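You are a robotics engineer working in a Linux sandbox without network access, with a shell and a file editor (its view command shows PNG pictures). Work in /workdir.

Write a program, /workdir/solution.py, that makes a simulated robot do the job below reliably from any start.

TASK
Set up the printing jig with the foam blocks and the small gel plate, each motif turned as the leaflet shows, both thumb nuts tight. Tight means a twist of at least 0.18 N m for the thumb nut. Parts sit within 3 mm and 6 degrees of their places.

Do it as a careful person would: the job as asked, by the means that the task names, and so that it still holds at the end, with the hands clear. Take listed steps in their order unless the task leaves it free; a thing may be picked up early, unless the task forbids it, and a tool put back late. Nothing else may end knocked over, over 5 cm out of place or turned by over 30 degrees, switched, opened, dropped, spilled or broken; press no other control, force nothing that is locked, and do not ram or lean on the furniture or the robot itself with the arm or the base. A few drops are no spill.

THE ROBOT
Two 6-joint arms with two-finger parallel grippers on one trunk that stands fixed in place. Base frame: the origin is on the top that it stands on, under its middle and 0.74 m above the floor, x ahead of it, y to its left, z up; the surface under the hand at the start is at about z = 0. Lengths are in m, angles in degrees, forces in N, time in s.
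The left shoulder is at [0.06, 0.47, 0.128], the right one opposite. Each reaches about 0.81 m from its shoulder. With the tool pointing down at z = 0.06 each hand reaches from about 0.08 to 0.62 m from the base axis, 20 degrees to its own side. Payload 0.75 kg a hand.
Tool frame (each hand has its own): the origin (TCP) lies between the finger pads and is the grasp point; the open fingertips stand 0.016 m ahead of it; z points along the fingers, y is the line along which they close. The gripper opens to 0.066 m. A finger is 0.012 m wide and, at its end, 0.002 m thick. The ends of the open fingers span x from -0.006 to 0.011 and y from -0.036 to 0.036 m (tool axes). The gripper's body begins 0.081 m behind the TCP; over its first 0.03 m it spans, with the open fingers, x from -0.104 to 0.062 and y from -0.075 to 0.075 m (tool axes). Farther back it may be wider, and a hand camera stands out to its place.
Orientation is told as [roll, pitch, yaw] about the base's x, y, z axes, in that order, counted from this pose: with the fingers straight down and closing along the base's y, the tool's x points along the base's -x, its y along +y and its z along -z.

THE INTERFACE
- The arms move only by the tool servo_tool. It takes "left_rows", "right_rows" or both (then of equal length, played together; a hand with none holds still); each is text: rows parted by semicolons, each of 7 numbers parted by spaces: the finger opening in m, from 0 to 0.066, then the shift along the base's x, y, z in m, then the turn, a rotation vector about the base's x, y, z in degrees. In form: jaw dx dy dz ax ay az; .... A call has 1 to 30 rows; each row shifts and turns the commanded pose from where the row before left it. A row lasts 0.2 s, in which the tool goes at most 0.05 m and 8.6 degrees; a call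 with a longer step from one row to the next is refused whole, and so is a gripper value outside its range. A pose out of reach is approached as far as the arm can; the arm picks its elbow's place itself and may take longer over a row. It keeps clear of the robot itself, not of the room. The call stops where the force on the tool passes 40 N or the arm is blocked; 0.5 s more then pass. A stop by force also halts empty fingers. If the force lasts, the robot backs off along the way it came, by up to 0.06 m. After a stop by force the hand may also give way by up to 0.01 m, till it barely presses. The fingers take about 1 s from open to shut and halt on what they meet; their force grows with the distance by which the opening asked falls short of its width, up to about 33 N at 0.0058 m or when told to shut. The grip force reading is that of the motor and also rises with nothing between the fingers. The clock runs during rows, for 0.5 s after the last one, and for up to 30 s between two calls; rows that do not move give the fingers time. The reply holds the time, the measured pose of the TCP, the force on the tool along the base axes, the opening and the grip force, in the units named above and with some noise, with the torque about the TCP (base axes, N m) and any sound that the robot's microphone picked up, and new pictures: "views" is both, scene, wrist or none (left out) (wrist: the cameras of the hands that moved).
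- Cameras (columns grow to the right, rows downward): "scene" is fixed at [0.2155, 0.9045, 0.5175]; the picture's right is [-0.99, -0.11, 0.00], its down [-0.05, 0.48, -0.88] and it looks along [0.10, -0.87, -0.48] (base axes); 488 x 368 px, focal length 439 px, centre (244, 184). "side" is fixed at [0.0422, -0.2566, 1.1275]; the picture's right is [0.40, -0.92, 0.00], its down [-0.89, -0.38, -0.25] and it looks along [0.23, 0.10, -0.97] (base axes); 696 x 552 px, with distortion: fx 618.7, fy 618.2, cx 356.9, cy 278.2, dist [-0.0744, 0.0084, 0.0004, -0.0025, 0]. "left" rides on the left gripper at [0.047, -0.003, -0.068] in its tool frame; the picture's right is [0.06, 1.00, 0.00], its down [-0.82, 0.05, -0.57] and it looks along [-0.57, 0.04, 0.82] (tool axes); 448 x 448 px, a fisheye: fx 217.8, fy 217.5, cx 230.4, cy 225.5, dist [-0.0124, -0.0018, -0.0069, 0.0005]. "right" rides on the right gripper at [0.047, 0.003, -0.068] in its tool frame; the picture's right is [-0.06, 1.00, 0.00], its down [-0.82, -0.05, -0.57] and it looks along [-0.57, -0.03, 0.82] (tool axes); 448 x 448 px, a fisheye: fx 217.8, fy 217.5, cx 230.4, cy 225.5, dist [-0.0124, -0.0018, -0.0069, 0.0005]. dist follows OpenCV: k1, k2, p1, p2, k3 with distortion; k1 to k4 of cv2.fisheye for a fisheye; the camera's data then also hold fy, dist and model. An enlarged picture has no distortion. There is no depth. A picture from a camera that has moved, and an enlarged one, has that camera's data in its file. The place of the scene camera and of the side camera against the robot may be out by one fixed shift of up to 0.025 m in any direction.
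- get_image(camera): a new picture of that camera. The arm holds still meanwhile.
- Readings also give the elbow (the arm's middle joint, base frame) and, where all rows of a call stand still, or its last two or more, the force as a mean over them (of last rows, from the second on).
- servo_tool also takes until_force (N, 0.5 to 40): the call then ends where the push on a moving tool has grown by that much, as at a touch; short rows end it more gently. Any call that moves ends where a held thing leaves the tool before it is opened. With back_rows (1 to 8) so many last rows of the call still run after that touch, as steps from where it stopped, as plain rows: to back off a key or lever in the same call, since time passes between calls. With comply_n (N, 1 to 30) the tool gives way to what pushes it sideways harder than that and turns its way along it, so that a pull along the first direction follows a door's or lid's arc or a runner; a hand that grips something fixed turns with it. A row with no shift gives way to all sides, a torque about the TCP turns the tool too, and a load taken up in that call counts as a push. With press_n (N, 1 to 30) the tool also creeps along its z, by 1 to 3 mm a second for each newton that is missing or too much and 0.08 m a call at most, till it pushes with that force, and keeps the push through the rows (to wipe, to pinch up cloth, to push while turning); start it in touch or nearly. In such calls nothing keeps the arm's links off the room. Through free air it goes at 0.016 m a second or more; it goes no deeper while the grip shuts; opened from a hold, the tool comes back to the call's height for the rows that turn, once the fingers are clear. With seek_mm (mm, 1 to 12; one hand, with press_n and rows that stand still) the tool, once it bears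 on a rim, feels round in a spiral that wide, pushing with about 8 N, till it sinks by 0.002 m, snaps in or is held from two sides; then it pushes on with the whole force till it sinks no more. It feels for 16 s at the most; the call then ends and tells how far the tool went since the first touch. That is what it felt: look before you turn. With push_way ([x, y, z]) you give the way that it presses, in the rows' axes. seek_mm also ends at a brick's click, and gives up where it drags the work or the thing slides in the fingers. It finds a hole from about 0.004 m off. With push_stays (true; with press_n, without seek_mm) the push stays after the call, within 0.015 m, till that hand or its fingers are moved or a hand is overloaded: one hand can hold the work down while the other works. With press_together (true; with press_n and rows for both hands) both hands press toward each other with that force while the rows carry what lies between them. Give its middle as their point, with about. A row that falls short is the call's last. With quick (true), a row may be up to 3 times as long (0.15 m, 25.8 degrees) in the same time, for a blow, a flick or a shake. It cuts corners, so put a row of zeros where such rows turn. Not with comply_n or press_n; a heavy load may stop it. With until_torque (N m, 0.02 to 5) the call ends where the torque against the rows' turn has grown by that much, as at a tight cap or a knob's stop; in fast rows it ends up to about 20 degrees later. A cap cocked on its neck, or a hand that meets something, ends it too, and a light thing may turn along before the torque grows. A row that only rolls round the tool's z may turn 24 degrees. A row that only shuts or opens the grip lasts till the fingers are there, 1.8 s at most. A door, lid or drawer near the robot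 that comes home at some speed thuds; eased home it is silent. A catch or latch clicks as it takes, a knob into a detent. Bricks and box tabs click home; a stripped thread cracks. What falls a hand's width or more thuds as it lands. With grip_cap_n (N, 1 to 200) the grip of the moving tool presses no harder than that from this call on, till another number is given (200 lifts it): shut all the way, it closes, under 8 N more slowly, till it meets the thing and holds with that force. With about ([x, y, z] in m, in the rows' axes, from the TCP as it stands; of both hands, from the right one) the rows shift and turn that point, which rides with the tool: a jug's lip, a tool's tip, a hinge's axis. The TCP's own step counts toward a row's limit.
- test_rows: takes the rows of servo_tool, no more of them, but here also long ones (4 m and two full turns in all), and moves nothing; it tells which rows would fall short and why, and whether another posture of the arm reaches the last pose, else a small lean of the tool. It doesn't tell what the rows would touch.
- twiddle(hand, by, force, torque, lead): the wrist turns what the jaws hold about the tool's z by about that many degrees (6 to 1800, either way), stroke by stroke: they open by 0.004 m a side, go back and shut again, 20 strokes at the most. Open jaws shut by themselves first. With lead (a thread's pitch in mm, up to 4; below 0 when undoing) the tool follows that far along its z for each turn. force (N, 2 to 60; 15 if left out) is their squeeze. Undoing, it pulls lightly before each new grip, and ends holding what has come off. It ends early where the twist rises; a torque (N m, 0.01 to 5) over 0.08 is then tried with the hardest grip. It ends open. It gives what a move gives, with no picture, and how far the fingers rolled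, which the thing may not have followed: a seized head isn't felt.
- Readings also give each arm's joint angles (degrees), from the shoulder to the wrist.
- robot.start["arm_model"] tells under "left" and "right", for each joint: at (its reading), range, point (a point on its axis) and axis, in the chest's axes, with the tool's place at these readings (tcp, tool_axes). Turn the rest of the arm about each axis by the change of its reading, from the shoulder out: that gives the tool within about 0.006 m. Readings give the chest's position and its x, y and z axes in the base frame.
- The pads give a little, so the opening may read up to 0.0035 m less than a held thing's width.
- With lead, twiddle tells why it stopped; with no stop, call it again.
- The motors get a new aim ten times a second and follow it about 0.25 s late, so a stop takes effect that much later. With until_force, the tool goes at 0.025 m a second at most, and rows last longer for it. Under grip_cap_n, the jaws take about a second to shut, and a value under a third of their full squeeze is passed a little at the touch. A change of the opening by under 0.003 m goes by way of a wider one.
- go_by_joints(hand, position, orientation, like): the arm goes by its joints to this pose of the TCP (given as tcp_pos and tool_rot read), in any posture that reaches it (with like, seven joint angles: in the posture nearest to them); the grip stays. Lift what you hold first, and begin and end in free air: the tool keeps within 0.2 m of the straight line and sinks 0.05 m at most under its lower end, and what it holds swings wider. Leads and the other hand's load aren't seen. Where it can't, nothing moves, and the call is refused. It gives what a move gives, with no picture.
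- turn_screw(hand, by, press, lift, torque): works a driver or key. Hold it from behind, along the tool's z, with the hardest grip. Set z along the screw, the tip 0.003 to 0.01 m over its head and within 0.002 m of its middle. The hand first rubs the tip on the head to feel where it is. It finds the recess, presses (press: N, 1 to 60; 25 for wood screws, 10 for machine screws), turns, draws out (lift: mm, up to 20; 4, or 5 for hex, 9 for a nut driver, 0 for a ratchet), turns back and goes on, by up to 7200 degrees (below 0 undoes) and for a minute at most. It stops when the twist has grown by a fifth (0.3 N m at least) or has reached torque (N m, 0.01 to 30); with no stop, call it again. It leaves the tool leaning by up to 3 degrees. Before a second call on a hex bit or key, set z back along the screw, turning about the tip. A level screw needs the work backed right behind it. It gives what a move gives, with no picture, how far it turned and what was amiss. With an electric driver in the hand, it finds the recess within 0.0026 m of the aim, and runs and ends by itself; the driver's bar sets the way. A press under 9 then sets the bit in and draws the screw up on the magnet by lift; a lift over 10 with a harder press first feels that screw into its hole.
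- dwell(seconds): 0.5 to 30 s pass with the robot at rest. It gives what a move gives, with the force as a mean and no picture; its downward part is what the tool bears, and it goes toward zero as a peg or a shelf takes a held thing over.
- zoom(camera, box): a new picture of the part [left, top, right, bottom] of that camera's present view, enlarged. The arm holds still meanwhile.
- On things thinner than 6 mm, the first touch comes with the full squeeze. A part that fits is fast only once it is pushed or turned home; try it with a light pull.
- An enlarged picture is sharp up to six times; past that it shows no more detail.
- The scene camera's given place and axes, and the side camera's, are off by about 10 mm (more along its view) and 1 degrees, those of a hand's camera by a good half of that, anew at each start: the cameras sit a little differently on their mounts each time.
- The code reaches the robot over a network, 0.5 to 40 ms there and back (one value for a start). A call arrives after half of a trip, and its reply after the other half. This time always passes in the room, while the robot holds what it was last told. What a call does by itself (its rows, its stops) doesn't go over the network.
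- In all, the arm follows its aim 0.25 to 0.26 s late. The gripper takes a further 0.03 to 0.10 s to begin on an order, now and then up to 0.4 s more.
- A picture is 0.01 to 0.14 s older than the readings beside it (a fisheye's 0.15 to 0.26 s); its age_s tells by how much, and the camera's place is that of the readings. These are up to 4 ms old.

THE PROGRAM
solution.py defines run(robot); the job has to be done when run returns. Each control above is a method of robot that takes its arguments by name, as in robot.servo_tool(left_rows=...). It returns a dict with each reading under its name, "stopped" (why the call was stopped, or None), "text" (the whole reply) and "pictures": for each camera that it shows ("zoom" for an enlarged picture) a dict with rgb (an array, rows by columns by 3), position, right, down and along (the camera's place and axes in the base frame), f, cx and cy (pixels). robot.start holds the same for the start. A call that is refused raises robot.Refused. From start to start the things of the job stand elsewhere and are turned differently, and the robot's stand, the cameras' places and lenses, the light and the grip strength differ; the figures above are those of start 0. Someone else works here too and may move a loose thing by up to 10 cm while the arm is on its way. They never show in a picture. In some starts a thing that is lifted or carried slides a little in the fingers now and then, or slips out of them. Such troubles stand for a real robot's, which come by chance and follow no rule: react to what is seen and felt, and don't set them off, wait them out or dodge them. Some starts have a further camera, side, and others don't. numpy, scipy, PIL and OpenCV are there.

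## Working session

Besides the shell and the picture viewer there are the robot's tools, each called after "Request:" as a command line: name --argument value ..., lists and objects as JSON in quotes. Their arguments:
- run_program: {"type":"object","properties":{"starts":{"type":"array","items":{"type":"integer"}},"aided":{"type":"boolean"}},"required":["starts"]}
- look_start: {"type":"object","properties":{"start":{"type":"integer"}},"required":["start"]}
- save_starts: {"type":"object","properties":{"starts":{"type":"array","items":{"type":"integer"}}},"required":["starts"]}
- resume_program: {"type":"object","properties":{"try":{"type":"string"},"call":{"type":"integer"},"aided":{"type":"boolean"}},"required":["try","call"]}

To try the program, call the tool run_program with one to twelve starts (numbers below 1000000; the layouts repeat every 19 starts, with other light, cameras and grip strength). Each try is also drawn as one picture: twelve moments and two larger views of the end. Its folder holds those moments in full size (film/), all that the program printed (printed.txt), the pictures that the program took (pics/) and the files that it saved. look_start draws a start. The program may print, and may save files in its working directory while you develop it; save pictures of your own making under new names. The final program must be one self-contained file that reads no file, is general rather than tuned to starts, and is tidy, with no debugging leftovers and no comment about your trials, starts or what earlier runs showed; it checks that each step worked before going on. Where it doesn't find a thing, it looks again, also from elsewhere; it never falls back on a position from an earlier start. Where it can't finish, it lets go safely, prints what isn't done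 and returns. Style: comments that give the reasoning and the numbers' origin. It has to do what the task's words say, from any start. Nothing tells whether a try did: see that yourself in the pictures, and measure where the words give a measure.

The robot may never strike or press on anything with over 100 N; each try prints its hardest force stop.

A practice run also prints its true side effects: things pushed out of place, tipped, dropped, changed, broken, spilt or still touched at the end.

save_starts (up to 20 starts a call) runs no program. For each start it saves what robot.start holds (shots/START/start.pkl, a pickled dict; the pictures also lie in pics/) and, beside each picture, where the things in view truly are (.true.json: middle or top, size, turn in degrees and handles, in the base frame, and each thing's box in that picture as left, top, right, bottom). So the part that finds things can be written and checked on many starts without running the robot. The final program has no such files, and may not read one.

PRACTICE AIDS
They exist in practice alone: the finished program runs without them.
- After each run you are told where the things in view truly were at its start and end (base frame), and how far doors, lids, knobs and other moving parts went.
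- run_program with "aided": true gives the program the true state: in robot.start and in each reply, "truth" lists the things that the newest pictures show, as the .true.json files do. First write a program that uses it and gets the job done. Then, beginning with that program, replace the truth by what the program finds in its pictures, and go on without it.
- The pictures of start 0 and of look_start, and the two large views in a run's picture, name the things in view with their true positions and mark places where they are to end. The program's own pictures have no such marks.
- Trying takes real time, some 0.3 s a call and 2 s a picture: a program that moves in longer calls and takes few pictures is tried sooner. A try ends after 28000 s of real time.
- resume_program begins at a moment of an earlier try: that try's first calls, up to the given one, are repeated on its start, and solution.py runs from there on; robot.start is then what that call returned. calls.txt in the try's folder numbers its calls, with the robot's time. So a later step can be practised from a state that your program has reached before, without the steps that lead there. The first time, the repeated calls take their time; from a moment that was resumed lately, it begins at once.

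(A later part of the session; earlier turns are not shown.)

View /workdir/dev/s.png

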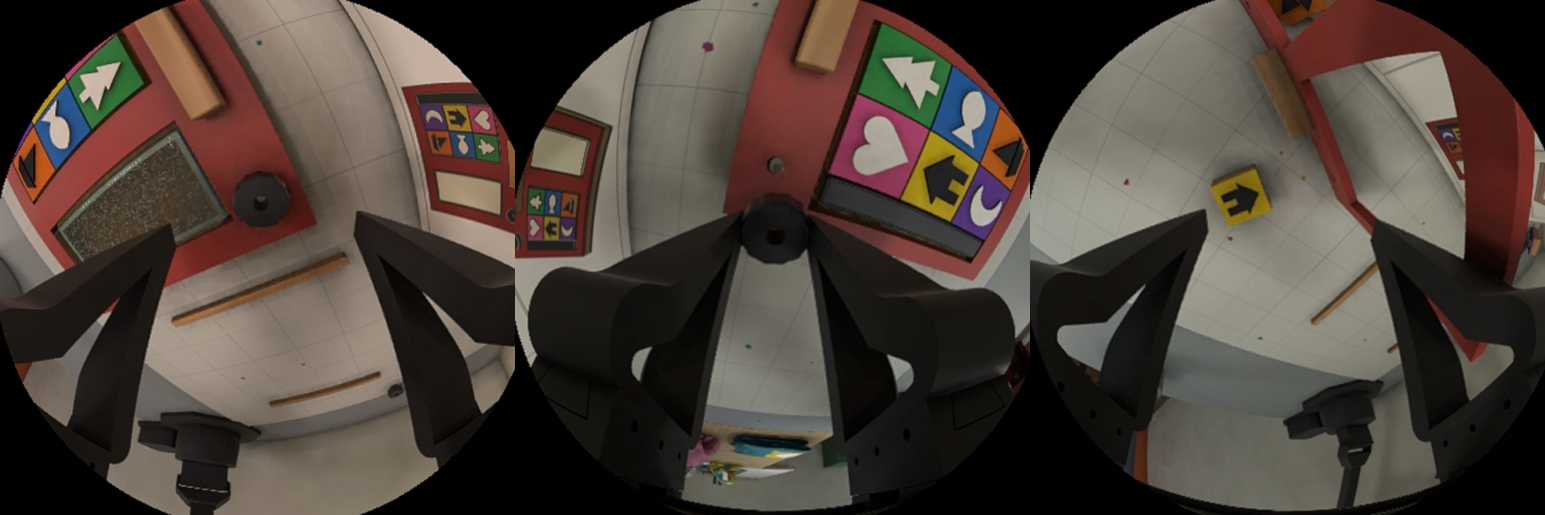

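Request:
resume_program --try "047_start127" --call 419 --aided true

```text
start 127: the program ran to its end; ended at 778 s after 26 calls; force stops 1, the hardest at 135 N; side effects: pj heart on the floor; pj tree on the floor; pj nut0 on the floor; pj frame is still touched; picture: runs/048_start127/film.png
truly, at the start (base frame, m): printing jig middle [0.314, 0.002, 0.025], turned -90.0 degrees; pink heart block middle [0.31, 0.34, 0.017], turned 97.0 degrees; green tree block middle [0.228, 0.259, 0.017], turned 53.0 degrees; yellow house block middle [0.338, 0.262, 0.017], turned -175.0 degrees; blue fish block middle [0.172, 0.141, 0.017], turned 90.0 degrees; purple moon block middle [0.164, 0.06, 0.017], turned -68.0 degrees; orange boat block middle [0.195, 0.367, 0.017], turned -176.0 degrees; black lock bar middle [0.457, 0.463, 0.016], turned -168.0 degrees; small gel plate middle [0.304, 0.496, 0.015], turned -22.0 degrees; red paper frame middle [0.201, -0.273, 0.023], turned -145.0 degrees; thumb nut middle [0.43, -0.434, 0.014], turned -152.0 degrees; thumb nut middle [0.466, -0.341, 0.014], turned -90.0 degrees; white work board middle [0.423, 0.002, 0.007], turned -90.0 degrees; leaflet middle [0.572, 0.002, 0.139], turned -90.0 degrees
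truly, at the end (base frame, m): yellow house block middle [0.354, 0.006, 0.017], turned -122.0 degrees; blue fish block middle [0.373, 0.239, 0.017], turned -159.0 degrees; purple moon block middle [0.625, -0.436, 0.027], turned 60.0 degrees; orange boat block middle [0.507, 0.073, 0.034], turned 77.0 degrees; black lock bar middle [0.551, -0.427, 0.016], turned -88.0 degrees; red paper frame middle [0.439, 0.063, 0.133], turned 41.0 degrees; white work board middle [0.43, -0.008, 0.007], turned -90.0 degrees; leaflet middle [0.604, -0.014, 0.139], turned -90.0 degrees
: [0.438, 0.062, 0.123], 'size': [0.22, 0.182, 0.026], 'yaw': 53.0, 'tilt': 94, 'foot_top_z': [0.015, 0.23]}
     {'name': 'thumb nut', 'centre': [-1.188, -0.387, -0.728], 'size': [0.026, 0.024, 0.016], 'yaw': 46.0, 'tilt': 90, 'foot_top_z': [-0.745, -0.71]}
     {'name': 'thumb nut', 'centre': [-1.936, 0.931, 0.059], 'size': [0.026, 0.024, 0.016], 'yaw': -35.0, 'tilt': 1, 'foot_top_z': [0.051, 0.067]}
5 776.1 [0.4071, -0.0083, 0.1768] [-22.7, 9.6, 46.5] [-5.5, 2.5, -3.1] [0.3, 0.25, 0.68] 0.0025 None
     {'name': 'printing jig', 'centre': [-2.008, 1.011, 0.041], 'size': [0.22, 0.182, 0.038], 'yaw': -90.0, 'tilt': 1, 'foot_top_z': [0.02, 0.062]}
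     {'name': 'red paper frame', 'centre': [0.438, 0.064, 0.124], 'size': [0.22, 0.182, 0.026], 'yaw': 49.0, 'tilt': 91, 'foot_top_z': [0.017, 0.231]}
     {'name': 'thumb nut', 'centre': [-1.188, -0.387, -0.728], 'size': [0.026, 0.024, 0.016], 'yaw': 46.0, 'tilt': 90, 'foot_top_z': [-0.745, -0.71]}
     {'name': 'thumb nut', 'centre': [-1.936, 0.931, 0.059], 'size': [0.026, 0.024, 0.016], 'yaw': -35.0, 'tilt': 1, 'foot_top_z': [0.051, 0.067]}
6 776.9 [0.4051, -0.0084, 0.1802] [-23.0, 10.0, 42.3] [-8.6, 6.5, -3.8] [0.14, 0.42, 0.68] 0.0033 None
     {'name': 'printing jig', 'centre': [-2.008, 1.011, 0.041], 'size': [0.22, 0.182, 0.038], 'yaw': -90.0, 'tilt': 1, 'foot_top_z': [0.02, 0.062]}
     {'name': 'red paper frame', 'centre': [0.439, 0.063, 0.128], 'size': [0.22, 0.182, 0.026], 'yaw': 45.0, 'tilt': 89, 'foot_top_z': [0.02, 0.236]}
     {'name': 'thumb nut', 'centre': [-1.188, -0.387, -0.728], 'size': [0.026, 0.024, 0.016], 'yaw': 46.0, 'tilt': 90, 'foot_top_z': [-0.745, -0.71]}
     {'name': 'thumb nut', 'centre': [-1.936, 0.931, 0.059], 'size': [0.026, 0.024, 0.016], 'yaw': -35.0, 'tilt': 1, 'foot_top_z': [0.051, 0.067]}
7 777.6 [0.4039, -0.0085, 0.185] [-23.4, 10.2, 38.2] [-10.2, 7.4, -2.3] [0.24, 0.43, 0.63] 0.0034 None
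     {'name': 'printing jig', 'centre': [-2.008, 1.011, 0.041], 'size': [0.22, 0.182, 0.038], 'yaw': -90.0, 'tilt': 1, 'foot_top_z': [0.02, 0.062]}
     {'name': 'red paper frame', 'centre': [0.439, 0.063, 0.133], 'size': [0.22, 0.182, 0.026], 'yaw': 41.0, 'tilt': 87, 'foot_top_z': [0.024, 0.242]}
     {'name': 'thumb nut', 'centre': [-1.188, -0.387, -0.728], 'size': [0.026, 0.024, 0.016], 'yaw': 46.0, 'tilt': 90, 'foot_top_z': [-0.745, -0.71]}
     {'name': 'thumb nut', 'centre': [-1.936, 0.931, 0.059], 'size': [0.026, 0.024, 0.016], 'yaw': -35.0, 'tilt': 1, 'foot_top_z': [0.051, 0.067]}
```

```bash
cd /workdir && head -20 runs/048_start127/printed.txt | cut -c1-260; ls runs/032_start56 runs/031_start56; grep -n -E "STOPPED|ON STUD|pull" runs/032_start56/say.txt | cut -c1-200
```

```text
start 771.4 [0.4129, -0.0065, 0.1739] [-23.3, 7.6, 69.8] [1.0, -2.3, -2.7] [-0.04, 0.19, 0.13] 0.0001 None
     {'name': 'printing jig', 'centre': [-2.008, 1.011, 0.041], 'size': [0.22, 0.182, 0.038], 'yaw': -90.0, 'tilt': 1, 'foot_top_z': [0.02, 0.062]}
     {'name': 'red paper frame', 'centre': [0.437, 0.063, 0.117], 'size': [0.22, 0.182, 0.026], 'yaw': 71.0, 'tilt': 106, 'foot_top_z': [0.009, 0.225]}
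     {'name': 'thumb nut', 'centre': [-0.963, -0.361, -0.722], 'size': [0.026, 0.024, 0.016], 'yaw': -126.0, 'tilt': 122, 'foot_top_z': [-0.739, -0.704]}
     {'name': 'thumb nut', 'centre': [-1.936, 0.931, 0.059], 'size': [0.026, 0.024, 0.016], 'yaw': -35.0, 'tilt': 1, 'foot_top_z': [0.051, 0.067]}
     {'name': 'thumb nut', 'centre': [-0.978, -0.343, -0.719], 'size': [0.026, 0.024, 0.016], 'yaw': -65.0, 'tilt': 76, 'foot_top_z': [-0.735, -0.704]}
0 772.2 [0.4118, -0.009, 0.1761] [-23.4, 8.0, 65.8] [6.2, -12.0, 1.7] [0.16, 0.2, 0.25] 0.0001 None
     {'name': 'printing jig', 'centre': [-2.008, 1.011, 0.041], 'size': [0.22, 0.182, 0.038], 'yaw': -90.0, 'tilt': 1, 'foot_top_z': [0.02, 0.062]}
     {'name': 'red paper frame', 'centre': [0.44, 0.058, 0.119], 'size': [0.22, 0.182, 0.026], 'yaw': 67.0, 'tilt': 106, 'foot_top_z': [0.01, 0.227]}
     {'name': 'thumb nut', 'centre': [-1.176, -0.374, -0.727], 'size': [0.026, 0.024, 0.016], 'yaw': -134.0, 'tilt': 90, 'foot_top_z': [-0.744, -0.711]}
     {'name': 'thumb nut', 'centre': [-1.936, 0.931, 0.059], 'size': [0.026, 0.024, 0.016], 'yaw': -35.0, 'tilt': 1, 'foot_top_z': [0.051, 0.067]}
     {'name': 'thumb nut', 'centre': [-1.178, -0.377, -0.727], 'size': [0.026, 0.024, 0.016], 'yaw': -140.0, 'tilt': 89, 'foot_top_z': [-0.742, -0.712]}
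1 773.0 [0.4095, -0.0085, 0.1761] [-23.0, 8.3, 62.1] [4.9, -11.3, 2.9] [0.37, 0.38, 0.54] 0.0001 None
     {'name': 'printing jig', 'centre': [-2.008, 1.011, 0.041], 'size': [0.22, 0.182, 0.038], 'yaw': -90.0, 'tilt': 1, 'foot_top_z': [0.02, 0.062]}
     {'name': 'red paper frame', 'centre': [0.439, 0.058, 0.119], 'size': [0.22, 0.182, 0.026], 'yaw': 64.0, 'tilt': 104, 'foot_top_z': [0.011, 0.228]}
     {'name': 'thumb nut', 'centre': [-1.188, -0.387, -0.728], 'size': [0.026, 0.024, 0.016], 'yaw': 46.0, 'tilt': 90, 'foot_top_z': [-0.745, -0.71]}
     {'name': 'thumb nut', 'centre': [-1.936, 0.931, 0.059], 'size': [0.026, 0.024, 0.016], 'yaw': -35.0, 'tilt': 1, 'foot_top_z': [0.051, 0.067]}
2 773.8 [0.4084, -0.0093, 0.1757] [-22.9, 8.7, 58.3] [4.4, -11.0, 2.6] [0.43, 0.52, 0.66] 0.0001 None
     {'name': 'printing jig', 'centre': [-2.008, 1.011, 0.041], 'size': [0.22, 0.182, 0.038], 'yaw': -90.0, 'tilt': 1, 'foot_top_z': [0.02, 0.062]}
     {'name': 'red paper frame', 'centre': [0.438, 0.059, 0.12], 'size': [0.22, 0.182, 0.026], 'yaw': 61.0, 'tilt': 101, 'foot_top_z': [0.012, 0.228]}
runs/031_start56:
calls.txt
film.png
printed.txt
say.txt
solution.py
state_0_47.pkl
state_10_399.pkl
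state_1_62.pkl
state_2_78.pkl
state_3_93.pkl
state_4_108.pkl
state_5_124.pkl
state_6_143.pkl
state_7_169.pkl
state_8_203.pkl
state_9_222.pkl

runs/032_start56:
calls.txt
film.png
printed.txt
solution.pygrep: runs/032_start56/say.txt: No such file or directory
```

```bash
cd /workdir && cat runs/032_start56/solution.py | tail -25; head -30 runs/032_start56/printed.txt | cut -c1-260
cat > solution.py <<'EOF'
import numpy as np
def show(tag, r, robot):
    t = robot.get_image(camera='left').get('truth', [])
    print(tag, r['clock'], r['left_tcp_pos'], r['left_tool_rot'], r['left_ft_force'], r['left_moment'], r['left_grip_width'], r.get('stopped'))
    print('    ', [(x['name'][-5:], x['centre'], x['yaw'], x['tilt']) for x in t if any(w in x['name'] for w in ('nut','jig','frame'))])
def run(robot):
    show('start', robot.start, robot)
    p = robot.get_image(camera='scene')['pictures']['scene']
    d = np.array(robot.start['left_tcp_pos']) - (0, 0, 0.012) - p['position']
    u, v = p['cx'] + p['f'] * (d @ p['right']) / (d @ p['along']), p['cy'] + p['f'] * (d @ p['down']) / (d @ p['along'])
    robot.zoom(camera='scene', box=[int(u - 35), int(v - 30), int(u + 35), int(v + 30)])
    robot.zoom(camera='left', box=[165, 140, 285, 260])
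    for k in range(14):
        r = robot.servo_tool(left_rows='0 0 0 0 0 0 -2')
        show(k, r, robot)
        if r['stopped']: break
EOF
```

```text
def run(robot):
    def show(r):
        print(r['clock'], r['stopped'], r['left_tcp_pos'], r['left_tool_rot'], r['left_ft_force'], r['left_moment'], r['left_grip_width'], [l for l in r['text'].splitlines() if 'heard' in l])
        for t in r.get('truth', []):
            if 'nut' in t['name'] or 'jig' in t['name'] or 'frame' in t['name']: print('   ', t)
    show(robot.get_image(camera='left')) if 0 else None
    show(robot.start)
    for k in range(6):
        show(robot.servo_tool(left_rows='0.00000 -0.00007 -0.00046 -0.00016 0.25160 -0.01192 -8.02533', views='wrist'))
806.8 None [0.4405, 0.0299, 0.0688] [1.8, -8.7, -7.6] [9.9, -14.3, 1.5] [0.04, 0.0, 0.07] 0.0 []
    {'name': 'printing jig', 'centre': [0.367, -0.047, 0.025], 'size': [0.22, 0.182, 0.038], 'yaw': -89.0, 'tilt': 0, 'foot_top_z': [0.006, 0.044]}
    {'name': 'red paper frame', 'centre': [0.369, -0.048, 0.05], 'size': [0.22, 0.182, 0.026], 'yaw': -90.0, 'tilt': 5, 'foot_top_z': [0.028, 0.073]}
    {'name': 'thumb nut', 'centre': [0.439, -0.126, 0.046], 'size': [0.026, 0.024, 0.016], 'yaw': -4.0, 'tilt': 0, 'foot_top_z': [0.038, 0.055]}
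    {'name': 'thumb nut', 'centre': [0.255, -0.319, 0.014], 'size': [0.026, 0.024, 0.016], 'yaw': 140.0, 'tilt': 0, 'foot_top_z': [0.006, 0.022]}
807.5 None [0.4403, 0.0289, 0.0686] [1.8, -8.4, -15.6] [10.0, -13.1, 1.8] [0.13, 0.03, 0.06] 0.0 []
    {'name': 'printing jig', 'centre': [0.367, -0.047, 0.025], 'size': [0.22, 0.182, 0.038], 'yaw': -89.0, 'tilt': 0, 'foot_top_z': [0.006, 0.044]}
    {'name': 'red paper frame', 'centre': [0.369, -0.048, 0.05], 'size': [0.22, 0.182, 0.026], 'yaw': -90.0, 'tilt': 5, 'foot_top_z': [0.028, 0.073]}
    {'name': 'thumb nut', 'centre': [0.439, -0.126, 0.046], 'size': [0.026, 0.024, 0.016], 'yaw': -4.0, 'tilt': 0, 'foot_top_z': [0.038, 0.055]}
    {'name': 'thumb nut', 'centre': [0.255, -0.319, 0.014], 'size': [0.026, 0.024, 0.016], 'yaw': 140.0, 'tilt': 0, 'foot_top_z': [0.006, 0.022]}
808.3 None [0.44, 0.0285, 0.0685] [1.7, -8.1, -23.8] [9.6, -13.2, 0.3] [0.11, 0.03, 0.11] 0.0 []
    {'name': 'printing jig', 'centre': [0.367, -0.047, 0.025], 'size': [0.22, 0.182, 0.038], 'yaw': -89.0, 'tilt': 0, 'foot_top_z': [0.006, 0.044]}
    {'name': 'red paper frame', 'centre': [0.369, -0.048, 0.05], 'size': [0.22, 0.182, 0.026], 'yaw': -90.0, 'tilt': 5, 'foot_top_z': [0.028, 0.073]}
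    {'name': 'thumb nut', 'centre': [0.439, -0.126, 0.046], 'size': [0.026, 0.024, 0.016], 'yaw': -4.0, 'tilt': 0, 'foot_top_z': [0.038, 0.055]}
    {'name': 'thumb nut', 'centre': [0.255, -0.319, 0.014], 'size': [0.026, 0.024, 0.016], 'yaw': 140.0, 'tilt': 0, 'foot_top_z': [0.006, 0.022]}
809.0 None [0.4396, 0.028, 0.0685] [1.6, -7.9, -31.6] [8.4, -12.6, 0.9] [0.11, 0.02, 0.05] 0.0 []
    {'name': 'printing jig', 'centre': [0.367, -0.047, 0.025], 'size': [0.22, 0.182, 0.038], 'yaw': -89.0, 'tilt': 0, 'foot_top_z': [0.006, 0.044]}
    {'name': 'red paper frame', 'centre': [0.369, -0.048, 0.05], 'size': [0.22, 0.182, 0.026], 'yaw': -90.0, 'tilt': 5, 'foot_top_z': [0.028, 0.073]}
    {'name': 'thumb nut', 'centre': [0.439, -0.126, 0.046], 'size': [0.026, 0.024, 0.016], 'yaw': -4.0, 'tilt': 0, 'foot_top_z': [0.038, 0.055]}
    {'name': 'thumb nut', 'centre': [0.255, -0.319, 0.014], 'size': [0.026, 0.024, 0.016], 'yaw': 140.0, 'tilt': 0, 'foot_top_z': [0.006, 0.022]}
809.7 None [0.4393, 0.0273, 0.0682] [1.6, -7.6, -39.7] [10.1, -12.9, 0.8] [0.09, 0.0, 0.11] 0.0 []
    {'name': 'printing jig', 'centre': [0.367, -0.047, 0.025], 'size': [0.22, 0.182, 0.038], 'yaw': -89.0, 'tilt': 0, 'foot_top_z': [0.006, 0.044]}
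    {'name': 'red paper frame', 'centre': [0.369, -0.048, 0.05], 'size': [0.22, 0.182, 0.026], 'yaw': -90.0, 'tilt': 5, 'foot_top_z': [0.028, 0.073]}
    {'name': 'thumb nut', 'centre': [0.439, -0.126, 0.046], 'size': [0.026, 0.024, 0.016], 'yaw': -4.0, 'tilt': 0, 'foot_top_z': [0.038, 0.055]}
    {'name': 'thumb nut', 'centre': [0.255, -0.319, 0.014], 'size': [0.026, 0.024, 0.016], 'yaw': 140.0, 'tilt': 0, 'foot_top_z': [0.006, 0.022]}
810.5 None [0.4392, 0.0267, 0.0682] [1.3, -7.4, -47.9] [9.6, -11.6, 2.2] [0.11, 0.04, 0.03] 0.0 []
    {'name': 'printing jig', 'centre': [0.367, -0.047, 0.025], 'size': [0.22, 0.182, 0.038], 'yaw': -89.0, 'tilt': 0, 'foot_top_z': [0.006, 0.044]}
    {'name': 'red paper frame', 'centre': [0.369, -0.048, 0.05], 'size': [0.22, 0.182, 0.026], 'yaw': -90.0, 'tilt': 5, 'foot_top_z': [0.028, 0.073]}
    {'name': 'thumb nut', 'centre': [0.439, -0.126, 0.046], 'size': [0.026, 0.024, 0.016], 'yaw': -4.0, 'tilt': 0, 'foot_top_z': [0.038, 0.055]}
    {'name': 'thumb nut', 'centre': [0.255, -0.319, 0.014], 'size': [0.026, 0.024, 0.016], 'yaw': 140.0, 'tilt': 0, 'foot_top_z': [0.006, 0.022]}
```

Request:
resume_program --try "047_start127" --call 417 --aided true

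```text
start 127: the program ran to its end; ended at 780 s after 32 calls; force stops 0; side effects: pj nut0 is still touched; picture: runs/049_start127/film.png
truly, at the start (base frame, m): printing jig middle [0.314, 0.002, 0.025], turned -90.0 degrees; pink heart block middle [0.31, 0.34, 0.017], turned 97.0 degrees; green tree block middle [0.228, 0.259, 0.017], turned 53.0 degrees; yellow house block middle [0.338, 0.262, 0.017], turned -175.0 degrees; blue fish block middle [0.172, 0.141, 0.017], turned 90.0 degrees; purple moon block middle [0.164, 0.06, 0.017], turned -68.0 degrees; orange boat block middle [0.195, 0.367, 0.017], turned -176.0 degrees; black lock bar middle [0.457, 0.463, 0.016], turned -168.0 degrees; small gel plate middle [0.304, 0.496, 0.015], turned -22.0 degrees; red paper frame middle [0.201, -0.273, 0.023], turned -145.0 degrees; thumb nut middle [0.43, -0.434, 0.014], turned -152.0 degrees; thumb nut middle [0.466, -0.341, 0.014], turned -90.0 degrees; white work board middle [0.423, 0.002, 0.007], turned -90.0 degrees; leaflet middle [0.572, 0.002, 0.139], turned -90.0 degrees
truly, at the end (base frame, m): printing jig middle [0.313, 0.001, 0.025], turned -91.0 degrees; pink heart block middle [0.343, 0.058, 0.029], turned -91.0 degrees; green tree block middle [0.343, 0.019, 0.029], turned -91.0 degrees; yellow house block middle [0.304, 0.059, 0.029], turned -91.0 degrees; blue fish block middle [0.303, 0.019, 0.029], turned -91.0 degrees; purple moon block middle [0.264, 0.06, 0.029], turned -91.0 degrees; orange boat block middle [0.263, 0.02, 0.029], turned -91.0 degrees; black lock bar middle [0.304, 0.087, 0.028], turned 89.0 degrees; small gel plate middle [0.301, -0.057, 0.029], turned 89.0 degrees; red paper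 frame middle [0.313, 0.002, 0.041], turned -91.0 degrees; thumb nut middle [0.386, 0.08, 0.05], turned -68.0 degrees; thumb nut middle [0.384, -0.08, 0.044], turned 83.0 degrees; white work board middle [0.423, 0.002, 0.007], turned -90.0 degrees; leaflet middle [0.572, 0.002, 0.139], turned -90.0 degrees
3883, 0.0798, 0.0613] [-5.0, -5.6, 89.2] [5.1, -5.5, 6.1] [0.19, 0.32, 0.16] 0.0234 None
     [('g jig', [0.313, 0.001, 0.025], -91.0, 0), ('frame', [0.313, 0.002, 0.041], -91.0, 0), ('b nut', [0.386, 0.08, 0.05], -53.0, 0), ('b nut', [0.384, -0.08, 0.044], 83.0, 0)]
6 774.7 [0.3884, 0.0798, 0.0613] [-4.9, -5.7, 87.1] [4.3, -5.9, 6.8] [0.01, 0.31, 0.16] 0.0234 None
     [('g jig', [0.313, 0.001, 0.025], -91.0, 0), ('frame', [0.313, 0.002, 0.041], -91.0, 0), ('b nut', [0.386, 0.08, 0.05], -55.0, 0), ('b nut', [0.384, -0.08, 0.044], 83.0, 0)]
7 775.5 [0.3883, 0.0798, 0.0612] [-4.9, -5.5, 85.1] [5.7, -6.4, 7.0] [0.24, 0.36, 0.12] 0.0237 None
     [('g jig', [0.313, 0.001, 0.025], -91.0, 0), ('frame', [0.313, 0.002, 0.041], -91.0, 0), ('b nut', [0.386, 0.08, 0.05], -57.0, 0), ('b nut', [0.384, -0.08, 0.044], 83.0, 0)]
8 776.2 [0.3883, 0.0798, 0.0612] [-5.0, -5.4, 83.5] [5.3, -7.2, 5.7] [0.1, 0.39, 0.15] 0.0237 None
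     [('g jig', [0.313, 0.001, 0.025], -91.0, 0), ('frame', [0.313, 0.002, 0.041], -91.0, 0), ('b nut', [0.386, 0.08, 0.05], -58.0, 0), ('b nut', [0.384, -0.08, 0.044], 83.0, 0)]
9 776.9 [0.3883, 0.0798, 0.0611] [-5.0, -5.3, 81.3] [5.3, -7.4, 5.8] [0.15, 0.53, 0.23] 0.0237 None
     [('g jig', [0.313, 0.001, 0.025], -91.0, 0), ('frame', [0.313, 0.002, 0.041], -91.0, 0), ('b nut', [0.386, 0.08, 0.05], -61.0, 0), ('b nut', [0.384, -0.08, 0.044], 83.0, 0)]
10 777.7 [0.3883, 0.0798, 0.0611] [-5.0, -5.3, 79.2] [6.1, -7.8, 6.4] [0.2, 0.53, 0.18] 0.0237 None
     [('g jig', [0.313, 0.001, 0.025], -91.0, 0), ('frame', [0.313, 0.002, 0.041], -91.0, 0), ('b nut', [0.386, 0.08, 0.05], -62.0, 0), ('b nut', [0.384, -0.08, 0.044], 83.0, 0)]
11 778.4 [0.3883, 0.0798, 0.0611] [-5.1, -5.3, 77.2] [6.1, -8.5, 5.2] [0.17, 0.46, 0.18] 0.0238 None
     [('g jig', [0.313, 0.001, 0.025], -91.0, 0), ('frame', [0.313, 0.002, 0.041], -91.0, 0), ('b nut', [0.386, 0.08, 0.05], -64.0, 0), ('b nut', [0.384, -0.08, 0.044], 83.0, 0)]
12 779.1 [0.3883, 0.0798, 0.061] [-5.1, -5.3, 75.2] [5.7, -8.0, 4.7] [0.17, 0.53, 0.16] 0.0238 None
     [('g jig', [0.313, 0.001, 0.025], -91.0, 0), ('frame', [0.313, 0.002, 0.041], -91.0, 0), ('b nut', [0.386, 0.08, 0.05], -66.0, 0), ('b nut', [0.384, -0.08, 0.044], 83.0, 0)]
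13 779.9 [0.3883, 0.0798, 0.061] [-5.1, -5.3, 73.2] [6.9, -7.9, 5.7] [0.26, 0.51, 0.16] 0.0238 None
     [('g jig', [0.313, 0.001, 0.025], -91.0, 0), ('frame', [0.313, 0.002, 0.041], -91.0, 0), ('b nut', [0.386, 0.08, 0.05], -68.0, 0), ('b nut', [0.384, -0.08, 0.044], 83.0, 0)]
```

```bash
cd /workdir; head -14 runs/049_start127/printed.txt | cut -c1-260; ls runs/049_start127/pics | head -20; python3 - <<'EOF'
import cv2, numpy as np, glob
fs=sorted(glob.glob('/workdir/runs/049_start127/pics/*zoom*.png'))
print(fs)
ims=[cv2.imread(f) for f in fs]
cv2.imwrite('/workdir/dev/s.png',np.hstack([cv2.resize(i,(int(500*i.shape[1]/i.shape[0]),500),interpolation=cv2.INTER_CUBIC) for i in ims]))
EOF
```

```text
start 769.4 [0.3894, 0.0793, 0.0648] [-5.6, -5.3, 100.4] [0.8, -0.3, 2.5] [0.04, 0.08, -0.04] 0.0235 None
     [('g jig', [0.313, 0.001, 0.025], -91.0, 0), ('frame', [0.313, 0.002, 0.041], -91.0, 0), ('b nut', [0.388, 0.078, 0.054], -49.0, 3), ('b nut', [0.384, -0.08, 0.044], 83.0, 0)]
0 770.1 [0.3888, 0.0802, 0.0633] [-5.4, -5.5, 99.4] [-0.6, -0.1, 5.1] [0.03, 0.13, 0.15] 0.0235 None
     [('g jig', [0.313, 0.001, 0.025], -91.0, 0), ('frame', [0.313, 0.002, 0.041], -91.0, 0), ('b nut', [0.387, 0.081, 0.052], -38.0, 3), ('b nut', [0.384, -0.08, 0.044], 83.0, 0)]
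1 770.9 [0.3889, 0.08, 0.0632] [-5.5, -5.4, 97.5] [3.7, -5.2, 6.8] [0.06, 0.19, 0.13] 0.0235 None
     [('g jig', [0.313, 0.001, 0.025], -91.0, 0), ('frame', [0.313, 0.002, 0.041], -91.0, 0), ('b nut', [0.387, 0.081, 0.052], -40.0, 3), ('b nut', [0.384, -0.08, 0.044], 83.0, 0)]
2 771.6 [0.3882, 0.0796, 0.0622] [-5.3, -5.5, 95.2] [1.0, -1.5, 2.0] [0.07, 0.08, 0.16] 0.0235 None
     [('g jig', [0.313, 0.001, 0.025], -91.0, 0), ('frame', [0.313, 0.002, 0.041], -91.0, 0), ('b nut', [0.386, 0.079, 0.051], -47.0, 1), ('b nut', [0.384, -0.08, 0.044], 83.0, 0)]
3 772.5 [0.3882, 0.0797, 0.0613] [-5.2, -5.5, 93.5] [2.2, -2.1, 4.1] [0.02, 0.36, 0.16] 0.0234 None
     [('g jig', [0.313, 0.001, 0.025], -91.0, 0), ('frame', [0.313, 0.002, 0.041], -91.0, 0), ('b nut', [0.386, 0.08, 0.05], -49.0, 0), ('b nut', [0.384, -0.08, 0.044], 83.0, 0)]
4 773.2 [0.3883, 0.0797, 0.0613] [-5.0, -5.7, 91.4] [4.9, -5.3, 5.4] [0.01, 0.47, 0.15] 0.0234 None
     [('g jig', [0.313, 0.001, 0.025], -91.0, 0), ('frame', [0.313, 0.002, 0.041], -91.0, 0), ('b nut', [0.386, 0.08, 0.05], -51.0, 0), ('b nut', [0.384, -0.08, 0.044], 83.0, 0)]
5 774.0 [0.3883, 0.0798, 0.0613] [-5.0, -5.6, 89.2] [5.1, -5.5, 6.1] [0.19, 0.32, 0.16] 0.0234 None
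     [('g jig', [0.313, 0.001, 0.025], -91.0, 0), ('frame', [0.313, 0.002, 0.041], -91.0, 0), ('b nut', [0.386, 0.08, 0.05], -53.0, 0), ('b nut', [0.384, -0.08, 0.044], 83.0, 0)]
464_left.json
464_left.png
465_scene.json
465_scene.png
466_zoom.json
466_zoom.png
467_zoom.json
467_zoom.png
469_left.json
469_left.png
471_left.json
471_left.png
473_left.json
473_left.png
475_left.json
475_left.png
477_left.json
477_left.png
479_left.json
479_left.png
['/workdir/runs/049_start127/pics/466_zoom.png', '/workdir/runs/049_start127/pics/467_zoom.png']
```

View /workdir/dev/s.png

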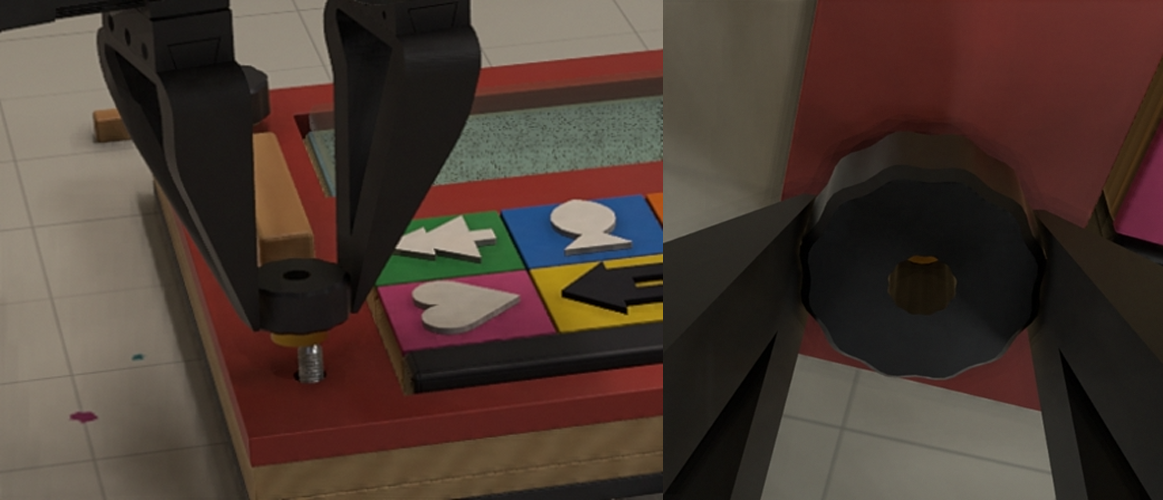

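```bash
cd /workdir && cat > solution.py <<'EOF'
import numpy as np
def show(tag, r):
    t = r.get('truth', [])
    n = min((x for x in t if 'nut' in x['name']), key=lambda x: np.linalg.norm(np.subtract(x['centre'], r['left_tcp_pos'])), default=None)
    j = [x for x in t if 'jig' in x['name']]
    print(tag, r['clock'], r['left_tcp_pos'], r['left_tool_rot'], r['left_grip_width'], n and (n['centre'], n['yaw'], n['tilt']), j and j[0]['centre'], r.get('stopped') and 'STOP')
def run(robot):
    show('start', robot.start)
    for k in range(3):
        show('dwell', robot.dwell(seconds=0.5))
    for k in range(4):
        r = robot.servo_tool(left_rows='0 0 0 0 0 0 -8;0 0 0 0 0 0 -8;0 0 0 0 0 0 -8')
        show(k, r)
        if r['stopped']: break
EOF
```

```text
(no output)
```

Request:
resume_program --try "047_start127" --call 417 --aided true

```text
start 127: the program ran to its end; ended at 777 s after 7 calls; force stops 0; side effects: pj nut0 is still touched; picture: runs/050_start127/film.png
truly, at the start (base frame, m): printing jig middle [0.314, 0.002, 0.025], turned -90.0 degrees; pink heart block middle [0.31, 0.34, 0.017], turned 97.0 degrees; green tree block middle [0.228, 0.259, 0.017], turned 53.0 degrees; yellow house block middle [0.338, 0.262, 0.017], turned -175.0 degrees; blue fish block middle [0.172, 0.141, 0.017], turned 90.0 degrees; purple moon block middle [0.164, 0.06, 0.017], turned -68.0 degrees; orange boat block middle [0.195, 0.367, 0.017], turned -176.0 degrees; black lock bar middle [0.457, 0.463, 0.016], turned -168.0 degrees; small gel plate middle [0.304, 0.496, 0.015], turned -22.0 degrees; red paper frame middle [0.201, -0.273, 0.023], turned -145.0 degrees; thumb nut middle [0.43, -0.434, 0.014], turned -152.0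 degrees; thumb nut middle [0.466, -0.341, 0.014], turned -90.0 degrees; white work board middle [0.423, 0.002, 0.007], turned -90.0 degrees; leaflet middle [0.572, 0.002, 0.139], turned -90.0 degrees
truly, at the end (base frame, m): printing jig middle [0.313, 0.001, 0.025], turned -91.0 degrees; pink heart block middle [0.343, 0.058, 0.029], turned -91.0 degrees; green tree block middle [0.343, 0.019, 0.029], turned -91.0 degrees; yellow house block middle [0.304, 0.059, 0.029], turned -91.0 degrees; blue fish block middle [0.303, 0.019, 0.029], turned -91.0 degrees; purple moon block middle [0.264, 0.06, 0.029], turned -91.0 degrees; orange boat block middle [0.263, 0.02, 0.029], turned -91.0 degrees; black lock bar middle [0.304, 0.087, 0.028], turned 89.0 degrees; small gel plate middle [0.301, -0.057, 0.029], turned 89.0 degrees; red paper frame middle [0.313, 0.002, 0.041], turned -91.0 degrees; thumb nut middle [0.381, 0.077, 0.052], turned -141.0 degrees; thumb nut middle [0.384, -0.08, 0.044], turned 84.0 degrees; white work board middle [0.423, 0.002, 0.007], turned -90.0 degrees; leaflet middle [0.572, 0.002, 0.139], turned -90.0 degrees
start 769.4 [0.3894, 0.0793, 0.0648] [-5.6, -5.3, 100.4] 0.0235 ([0.388, 0.078, 0.054], -49.0, 3) [0.313, 0.001, 0.025] None
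dwell 770.4 [0.3892, 0.0794, 0.0646] [-5.6, -5.3, 100.4] 0.0235 ([0.388, 0.078, 0.053], -49.0, 3) [0.313, 0.001, 0.025] None
dwell 771.4 [0.3892, 0.0794, 0.0643] [-5.5, -5.3, 100.4] 0.0235 ([0.387, 0.078, 0.053], -49.0, 3) [0.313, 0.001, 0.025] None
dwell 772.4 [0.3891, 0.0796, 0.0642] [-5.5, -5.3, 100.4] 0.0235 ([0.387, 0.078, 0.053], -49.0, 3) [0.313, 0.001, 0.025] None
0 773.5 [0.3891, 0.0782, 0.0628] [-5.1, -5.3, 77.1] 0.0235 ([0.386, 0.077, 0.052], -69.0, 5) [0.313, 0.001, 0.025] None
1 774.7 [0.3878, 0.0776, 0.0624] [-5.2, -5.0, 53.0] 0.0235 ([0.385, 0.076, 0.052], -93.0, 5) [0.313, 0.001, 0.025] None
2 775.9 [0.3866, 0.0775, 0.0621] [-4.7, -4.5, 28.7] 0.0235 ([0.382, 0.076, 0.052], -117.0, 6) [0.313, 0.001, 0.025] None
3 777.0 [0.385, 0.0782, 0.0615] [-4.7, -4.2, 4.6] 0.0235 ([0.381, 0.077, 0.052], -141.0, 8) [0.313, 0.001, 0.025] None
```

```bash
cd /workdir && cat > dev/stud2.py <<'EOF'
import glob,re,sys,numpy as np
rows=[]
for f in sorted(sum((glob.glob(f'/workdir/runs/{r}_start*/say.txt') for r in sys.argv[1].split(',')),[])):
    L=open(f).read().splitlines()
    for i,l in enumerate(L):
        if 'ON STUD' in l:
            v=[np.array(s.split(),float) for s in re.findall(r'\[([-\d. e]+)\]',l.split('ON STUD')[1])]
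            aim=[float(x) for x in l.split('ON STUD')[1].split('[')[0].split()]
            pull=next((float(m.split('pull')[1].split()[0]) for m in L[i:i+3] if ' pull ' in m),np.nan)
            nxt=next((m for m in L[i+2:i+4]),'')
            k=i-1; ns=0
            while ' stud ' not in L[k] and 'hold' not in L[k]: ns+='settle' in L[k]; k-=1
            rows.append((f.split('/')[-2],aim,v,pull,ns))
print(len(rows))
W=np.array([np.r_[r[2][0],r[2][1],r[2][2],r[3],r[4],r[1]] for r in rows])
ok=W[:,9]<2.7
np.set_printoptions(precision=2,suppress=True,linewidth=200)
print('ok',ok.sum(),'mean',W[ok].mean(0),'\nsd',W[ok].std(0))
print('z1 hist ok',np.histogram(W[ok,5],np.arange(3,12,.5))[0]); print('z1 hist no',np.histogram(W[~ok,5],np.arange(3,12,.5))[0])
print('z2 hist ok',np.histogram(W[ok,8],np.arange(3,12,.5))[0]); print('z2 hist no',np.histogram(W[~ok,8],np.arange(3,12,.5))[0])
for r,w in zip(rows,W):
    if not w[9]<2.7 or w[5]>7.8: print(r[0],w)
EOF
python3 dev/stud2.py 033,034,041,042,043,044 | head -70
```

```text
161
ok 126 mean [-1.14  0.02 10.58 -0.68 -0.2   5.3  -1.01 -0.44  3.88  0.53  2.21 -0.77  0.02] 
sd [1.06 0.66 1.3  0.99 0.83 1.32 1.26 1.04 1.14 0.51 1.14 0.21 0.15]
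z1 hist ok [ 7  6 12 24 26 12  6 14  7  4  2  0  1  0  0  0  0]
z1 hist no [0 1 3 1 3 2 5 2 5 8 3 1 1 0 0 0 0]
z2 hist ok [17 21 31 15  8  2  3  1  1  1  0  0  0  0  0  0  0]
z2 hist no [1 2 5 2 2 2 2 4 4 5 3 1 1 0 0 0 0]
033_start58 [-0.79 -0.1  11.64  0.52 -0.39  7.86 -3.15  0.91  5.19  0.63  3.   -0.7   0.  ]
033_start59 [-0.38  0.09 10.06  0.82 -0.4   7.53  1.85  1.99  7.36  6.9   3.   -0.7   0.  ]
033_start60 [-0.72 -0.8  10.03 -0.48 -0.77  7.83 -2.36 -1.76  5.44  4.24  3.   -0.7   0.  ]
033_start62 [-0.67  0.1  11.18 -0.53  0.24  7.08  2.08  1.74  7.25  6.82  0.   -0.7   0.  ]
033_start63 [-3.64 -1.68 14.41 -1.06 -1.42  6.1  -2.7   1.25  5.76  5.2   3.   -0.7   0.  ]
033_start64 [-0.82 -0.   12.61  0.18 -0.27  4.94  1.71 -0.45  4.98  6.61  3.   -0.7   0.  ]
034_start65 [-1.39 -0.83 10.61  0.57 -1.35  9.36  1.58  2.16  9.39  7.21  3.   -0.7   0.  ]
034_start65 [-1.66 -0.5  10.58 -0.81 -0.6   8.22  0.12  0.96  8.39  8.01  2.   -1.4   0.  ]
034_start65 [-0.93 -1.74  9.48  0.14 -1.54  8.31  1.76  2.84  8.19  7.52  3.    0.    0.  ]
034_start65 [-0.35  0.15 10.97  0.27  0.17  7.18  1.08  2.72  7.36  6.33  1.   -0.7   0.  ]
034_start65 [-1.01 -0.44 11.81 -0.22 -0.83  7.62  2.09  1.7   7.73  7.71  3.   -1.4   0.  ]
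034_start65 [-0.45 -0.3  10.29  0.68 -2.5   8.64  2.97  2.8   8.55  8.52  2.    0.    0.  ]
034_start65 [-1.06  0.68  9.91 -0.14  0.6   7.24  0.76  2.35  7.17  7.23  0.   -0.7   1.  ]
034_start65 [-0.62 -0.41 12.21  0.39 -0.7   7.74  3.19  0.82  7.8   7.81  3.   -0.7  -1.  ]
034_start65 [-3.02 -0.83 11.68 -1.59 -1.09  7.64  1.35  0.77  7.55  5.93  3.   -2.2   0.  ]
034_start65 [ 2.13 -0.22 10.82  2.26 -0.29  7.82  1.82  6.08  7.91  7.83  3.    1.    0.  ]
034_start65 [-1.78 -0.06 10.43 -0.26  0.75  7.4   0.64  2.83  7.58  7.89  2.   -0.7   0.  ]
034_start65 [ 1.03  0.74 11.4   0.43  0.44  8.18  2.67  3.18  8.27  7.22  3.   -0.7   0.  ]
034_start65 [-1.88  0.94  9.52 -1.36  0.81  9.25 -1.21  0.03  7.51  1.61  3.   -1.4   0.  ]
034_start66 [-0.74  0.93  9.79  0.06  0.51  3.79  0.39 -1.78  3.88  6.98  3.   -0.7   0.  ]
034_start66 [-1.24 -0.74 11.48 -1.58 -1.69  6.38  1.7   0.63  6.6   8.36  3.   -0.7   0.  ]
034_start67 [-0.85 -0.56 10.43 -0.48 -1.91  6.21  1.86  0.82  6.15  5.21  2.   -0.7   0.  ]
034_start73 [-0.25 -0.14 10.7   0.55 -0.14  8.14 -2.86  0.4   6.29  0.42  0.   -0.7   0.  ]
041_start85 [ 0.01  0.   10.61  0.38 -0.24  6.42 -1.99  0.92  4.17  4.57  0.   -0.7   0.  ]
041_start85 [-1.57 -0.3  11.   -0.1  -1.01  7.06  1.34  1.73  6.99  5.6   2.   -1.4   0.  ]
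041_start85 [-0.72 -0.2   9.37  0.62 -1.52  7.51 -1.15  0.69  5.22  3.07  3.    0.    0.  ]
042_start101 [-1.71  0.49 10.6  -1.63  0.27  5.1   1.27 -1.88  4.25  6.81  3.   -0.7   0.  ]
042_start102 [-1.66 -0.42 10.07 -0.63  0.31  4.23 -0.16 -0.44  4.26  9.8   2.   -0.7   0.  ]
042_start102 [-2.16  0.63 10.36 -0.06 -0.17  6.88 -0.06 -0.39  4.24  8.51  1.   -1.4   0.  ]
042_start102 [ 0.03  0.05 10.19 -0.18 -0.49  4.06  0.88 -0.65  4.12  8.12  2.    0.    0.  ]
042_start104 [-0.51 -0.1  11.   -0.18 -0.26  5.31 -2.01  0.69  3.28  3.57  1.   -0.7   0.  ]
042_start104 [-1.48  0.27  9.85 -0.83  0.66  4.1   0.    0.26  2.9   3.68  2.   -1.4   0.  ]
042_start104 [ 0.68 -0.53 10.94 -0.73 -0.44  5.27 -0.69  0.65  3.63  2.88  3.    0.    0.  ]
042_start94 [-2.9  -0.26 12.88 -1.77 -0.22  6.55 -3.68 -0.    6.62  3.99  3.   -0.7   0.  ]
042_start94 [-2.14 -0.03  9.2  -1.95 -0.61  6.39 -4.18 -1.22  6.16  7.52  3.   -0.7   0.  ]
042_start94 [-2.96 -0.37 10.31 -2.62 -1.11  5.9  -4.87 -0.38  5.9   6.7   1.   -1.4   0.  ]
042_start94 [-1.25 -0.27 10.35 -2.3  -1.45  7.89 -3.44  0.23  6.88  7.71  1.    0.    0.  ]
042_start97 [-0.61 -0.02  9.88 -0.59 -1.9   8.31  1.02 -1.66  6.9   1.2   2.   -0.7   0.  ]
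042_start99 [-0.45 -0.   11.21 -0.38 -0.27  5.61 -0.32 -0.48  4.56  3.32  3.   -0.7   0.  ]
```

```bash
cd /workdir && cat > dev/x_head.py <<'EOF'
import numpy as np
def show(tag, r):
    t = r.get('truth', [])
    n = min((x for x in t if 'nut' in x['name']), key=lambda x: np.linalg.norm(np.subtract(x['centre'], r['left_tcp_pos'])), default=None)
    j = [x for x in t if 'jig' in x['name']]
    mm = lambda v: ' '.join('%.1f' % (1000 * a) for a in v)
    m0 = lambda v: ' '.join('%.0f' % (1000 * a) for a in v)
    with open('say.txt', 'a') as f:
        print(tag, r['clock'], '|', mm(r['left_tcp_pos']), '|', *r['left_tool_rot'], '| w', mm([r['left_grip_width']]), '| nut', m0(n['centre']), n['yaw'], 'rel %.0f' % ((n['yaw'] - r['left_tool_rot'][2]) % 360), 'tilt', n['tilt'], m0(n['foot_top_z']), '| jig', j and m0(j[0]['centre']), r.get('stopped') and 'STOP' or '', *[l for l in r['text'].splitlines() if 'heard' in l], file=f)
    return r
EOF
cat dev/x_head.py > solution.py; cat >> solution.py <<'EOF'
def run(robot):
    show('start', robot.start)
    for k in range(14):
        r = show('slide', robot.servo_tool(left_rows='0 -0.0002 0.0004 0 0 0 0'))
        if r['stopped']: return
    for k in range(5):
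        r = show('lift', robot.servo_tool(left_rows='0 0 0 0.003 0 0 0'))
EOF
```

```text
(no output)
```

Request:
resume_program --try "047_start127" --call 417 --aided true

```text
start 127: the program ran to its end; ended at 783 s after 19 calls; force stops 0; side effects: pj nut0 is still touched; picture: runs/051_start127/film.png
truly, at the start (base frame, m): printing jig middle [0.314, 0.002, 0.025], turned -90.0 degrees; pink heart block middle [0.31, 0.34, 0.017], turned 97.0 degrees; green tree block middle [0.228, 0.259, 0.017], turned 53.0 degrees; yellow house block middle [0.338, 0.262, 0.017], turned -175.0 degrees; blue fish block middle [0.172, 0.141, 0.017], turned 90.0 degrees; purple moon block middle [0.164, 0.06, 0.017], turned -68.0 degrees; orange boat block middle [0.195, 0.367, 0.017], turned -176.0 degrees; black lock bar middle [0.457, 0.463, 0.016], turned -168.0 degrees; small gel plate middle [0.304, 0.496, 0.015], turned -22.0 degrees; red paper frame middle [0.201, -0.273, 0.023], turned -145.0 degrees; thumb nut middle [0.43, -0.434, 0.014], turned -152.0 degrees; thumb nut middle [0.466, -0.341, 0.014], turned -90.0 degrees; white work board middle [0.423, 0.002, 0.007], turned -90.0 degrees; leaflet middle [0.572, 0.002, 0.139], turned -90.0 degrees
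truly, at the end (base frame, m): printing jig middle [0.313, 0.001, 0.025], turned -91.0 degrees; pink heart block middle [0.343, 0.058, 0.029], turned -91.0 degrees; green tree block middle [0.342, 0.019, 0.029], turned -91.0 degrees; yellow house block middle [0.303, 0.059, 0.029], turned -91.0 degrees; blue fish block middle [0.303, 0.019, 0.029], turned -91.0 degrees; purple moon block middle [0.264, 0.06, 0.029], turned -91.0 degrees; orange boat block middle [0.263, 0.02, 0.029], turned -91.0 degrees; black lock bar middle [0.304, 0.087, 0.028], turned 89.0 degrees; small gel plate middle [0.301, -0.057, 0.029], turned 89.0 degrees; red paper frame middle [0.313, 0.002, 0.041], turned -91.0 degrees; thumb nut middle [0.38, 0.089, 0.054], turned -36.0 degrees; thumb nut middle [0.384, -0.08, 0.044], turned 84.0 degrees; white work board middle [0.423, 0.002, 0.007], turned -90.0 degrees; leaflet middle [0.572, 0.002, 0.139], turned -90.0 degrees
```

```bash
cd /workdir && cat $(ls -d runs/*_start127 | tail -1)/say.txt
```

```text
start 769.4 | 389.4 79.3 64.8 | -5.6 -5.3 100.4 | w 23.5 | nut 388 78 54 -49.0 rel 211 tilt 3 45 63 | jig 313 1 25 
slide 770.1 | 388.9 80.3 63.3 | -5.5 -5.4 100.4 | w 23.6 | nut 386 81 52 -36.0 rel 224 tilt 3 43 61 | jig 313 1 25 
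slide 770.8 | 388.9 80.2 63.3 | -5.5 -5.4 100.4 | w 23.6 | nut 386 81 52 -36.0 rel 224 tilt 3 43 61 | jig 313 1 25 
slide 771.5 | 388.9 80.2 63.2 | -5.6 -5.3 100.4 | w 23.6 | nut 387 81 52 -36.0 rel 224 tilt 3 43 61 | jig 313 1 25 
slide 772.2 | 388.9 80.2 63.3 | -5.6 -5.3 100.4 | w 23.6 | nut 387 81 52 -36.0 rel 224 tilt 3 43 61 | jig 313 1 25 
slide 773.0 | 388.8 80.2 63.2 | -5.7 -5.0 100.3 | w 23.6 | nut 387 81 52 -36.0 rel 224 tilt 3 43 61 | jig 313 1 25 
slide 773.7 | 388.7 80.3 63.2 | -5.7 -5.0 100.3 | w 23.6 | nut 386 81 52 -36.0 rel 224 tilt 3 43 61 | jig 313 1 25 
slide 774.4 | 388.6 80.3 63.2 | -5.8 -4.9 100.3 | w 23.6 | nut 386 81 52 -36.0 rel 224 tilt 3 43 61 | jig 313 1 25 
slide 775.1 | 388.5 80.4 63.2 | -5.8 -4.9 100.3 | w 23.6 | nut 386 81 52 -36.0 rel 224 tilt 3 43 61 | jig 313 1 25 
slide 775.9 | 388.2 80.4 63.2 | -5.8 -4.8 100.3 | w 23.6 | nut 386 81 52 -36.0 rel 224 tilt 3 43 61 | jig 313 1 25 
slide 776.6 | 388.0 80.7 63.2 | -5.9 -4.7 100.3 | w 23.6 | nut 386 82 52 -36.0 rel 224 tilt 3 43 61 | jig 313 1 25 
slide 777.3 | 387.8 80.9 63.3 | -5.9 -4.8 100.4 | w 23.6 | nut 386 82 52 -36.0 rel 224 tilt 3 43 61 | jig 313 1 25 
slide 778.0 | 387.6 81.1 63.3 | -5.8 -4.8 100.4 | w 23.6 | nut 386 82 52 -36.0 rel 224 tilt 3 43 61 | jig 313 1 25 
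slide 778.7 | 387.5 81.3 63.3 | -5.8 -4.9 100.4 | w 23.6 | nut 385 82 52 -36.0 rel 224 tilt 3 43 61 | jig 313 1 25 
slide 779.5 | 387.3 81.5 63.3 | -5.8 -4.8 100.4 | w 23.6 | nut 385 82 52 -36.0 rel 224 tilt 3 43 61 | jig 313 1 25 
lift 780.2 | 386.6 82.3 63.5 | -5.7 -5.1 100.4 | w 23.6 | nut 384 83 52 -36.0 rel 224 tilt 3 43 61 | jig 313 1 25 
lift 780.9 | 385.5 83.8 63.5 | -5.5 -5.6 100.5 | w 23.6 | nut 383 85 52 -36.0 rel 224 tilt 3 43 61 | jig 313 1 25 
lift 781.6 | 384.0 86.2 63.8 | -5.1 -6.3 100.5 | w 23.6 | nut 381 87 52 -36.0 rel 224 tilt 4 43 62 | jig 313 1 25 
lift 782.4 | 382.6 87.7 64.0 | -4.9 -6.8 100.6 | w 23.6 | nut 380 89 53 -36.0 rel 223 tilt 4 43 62 | jig 313 1 25 
lift 783.1 | 382.4 88.0 64.9 | -4.8 -6.9 100.6 | w 23.6 | nut 380 89 54 -36.0 rel 223 tilt 5 44 63 | jig 313 1 25 
```

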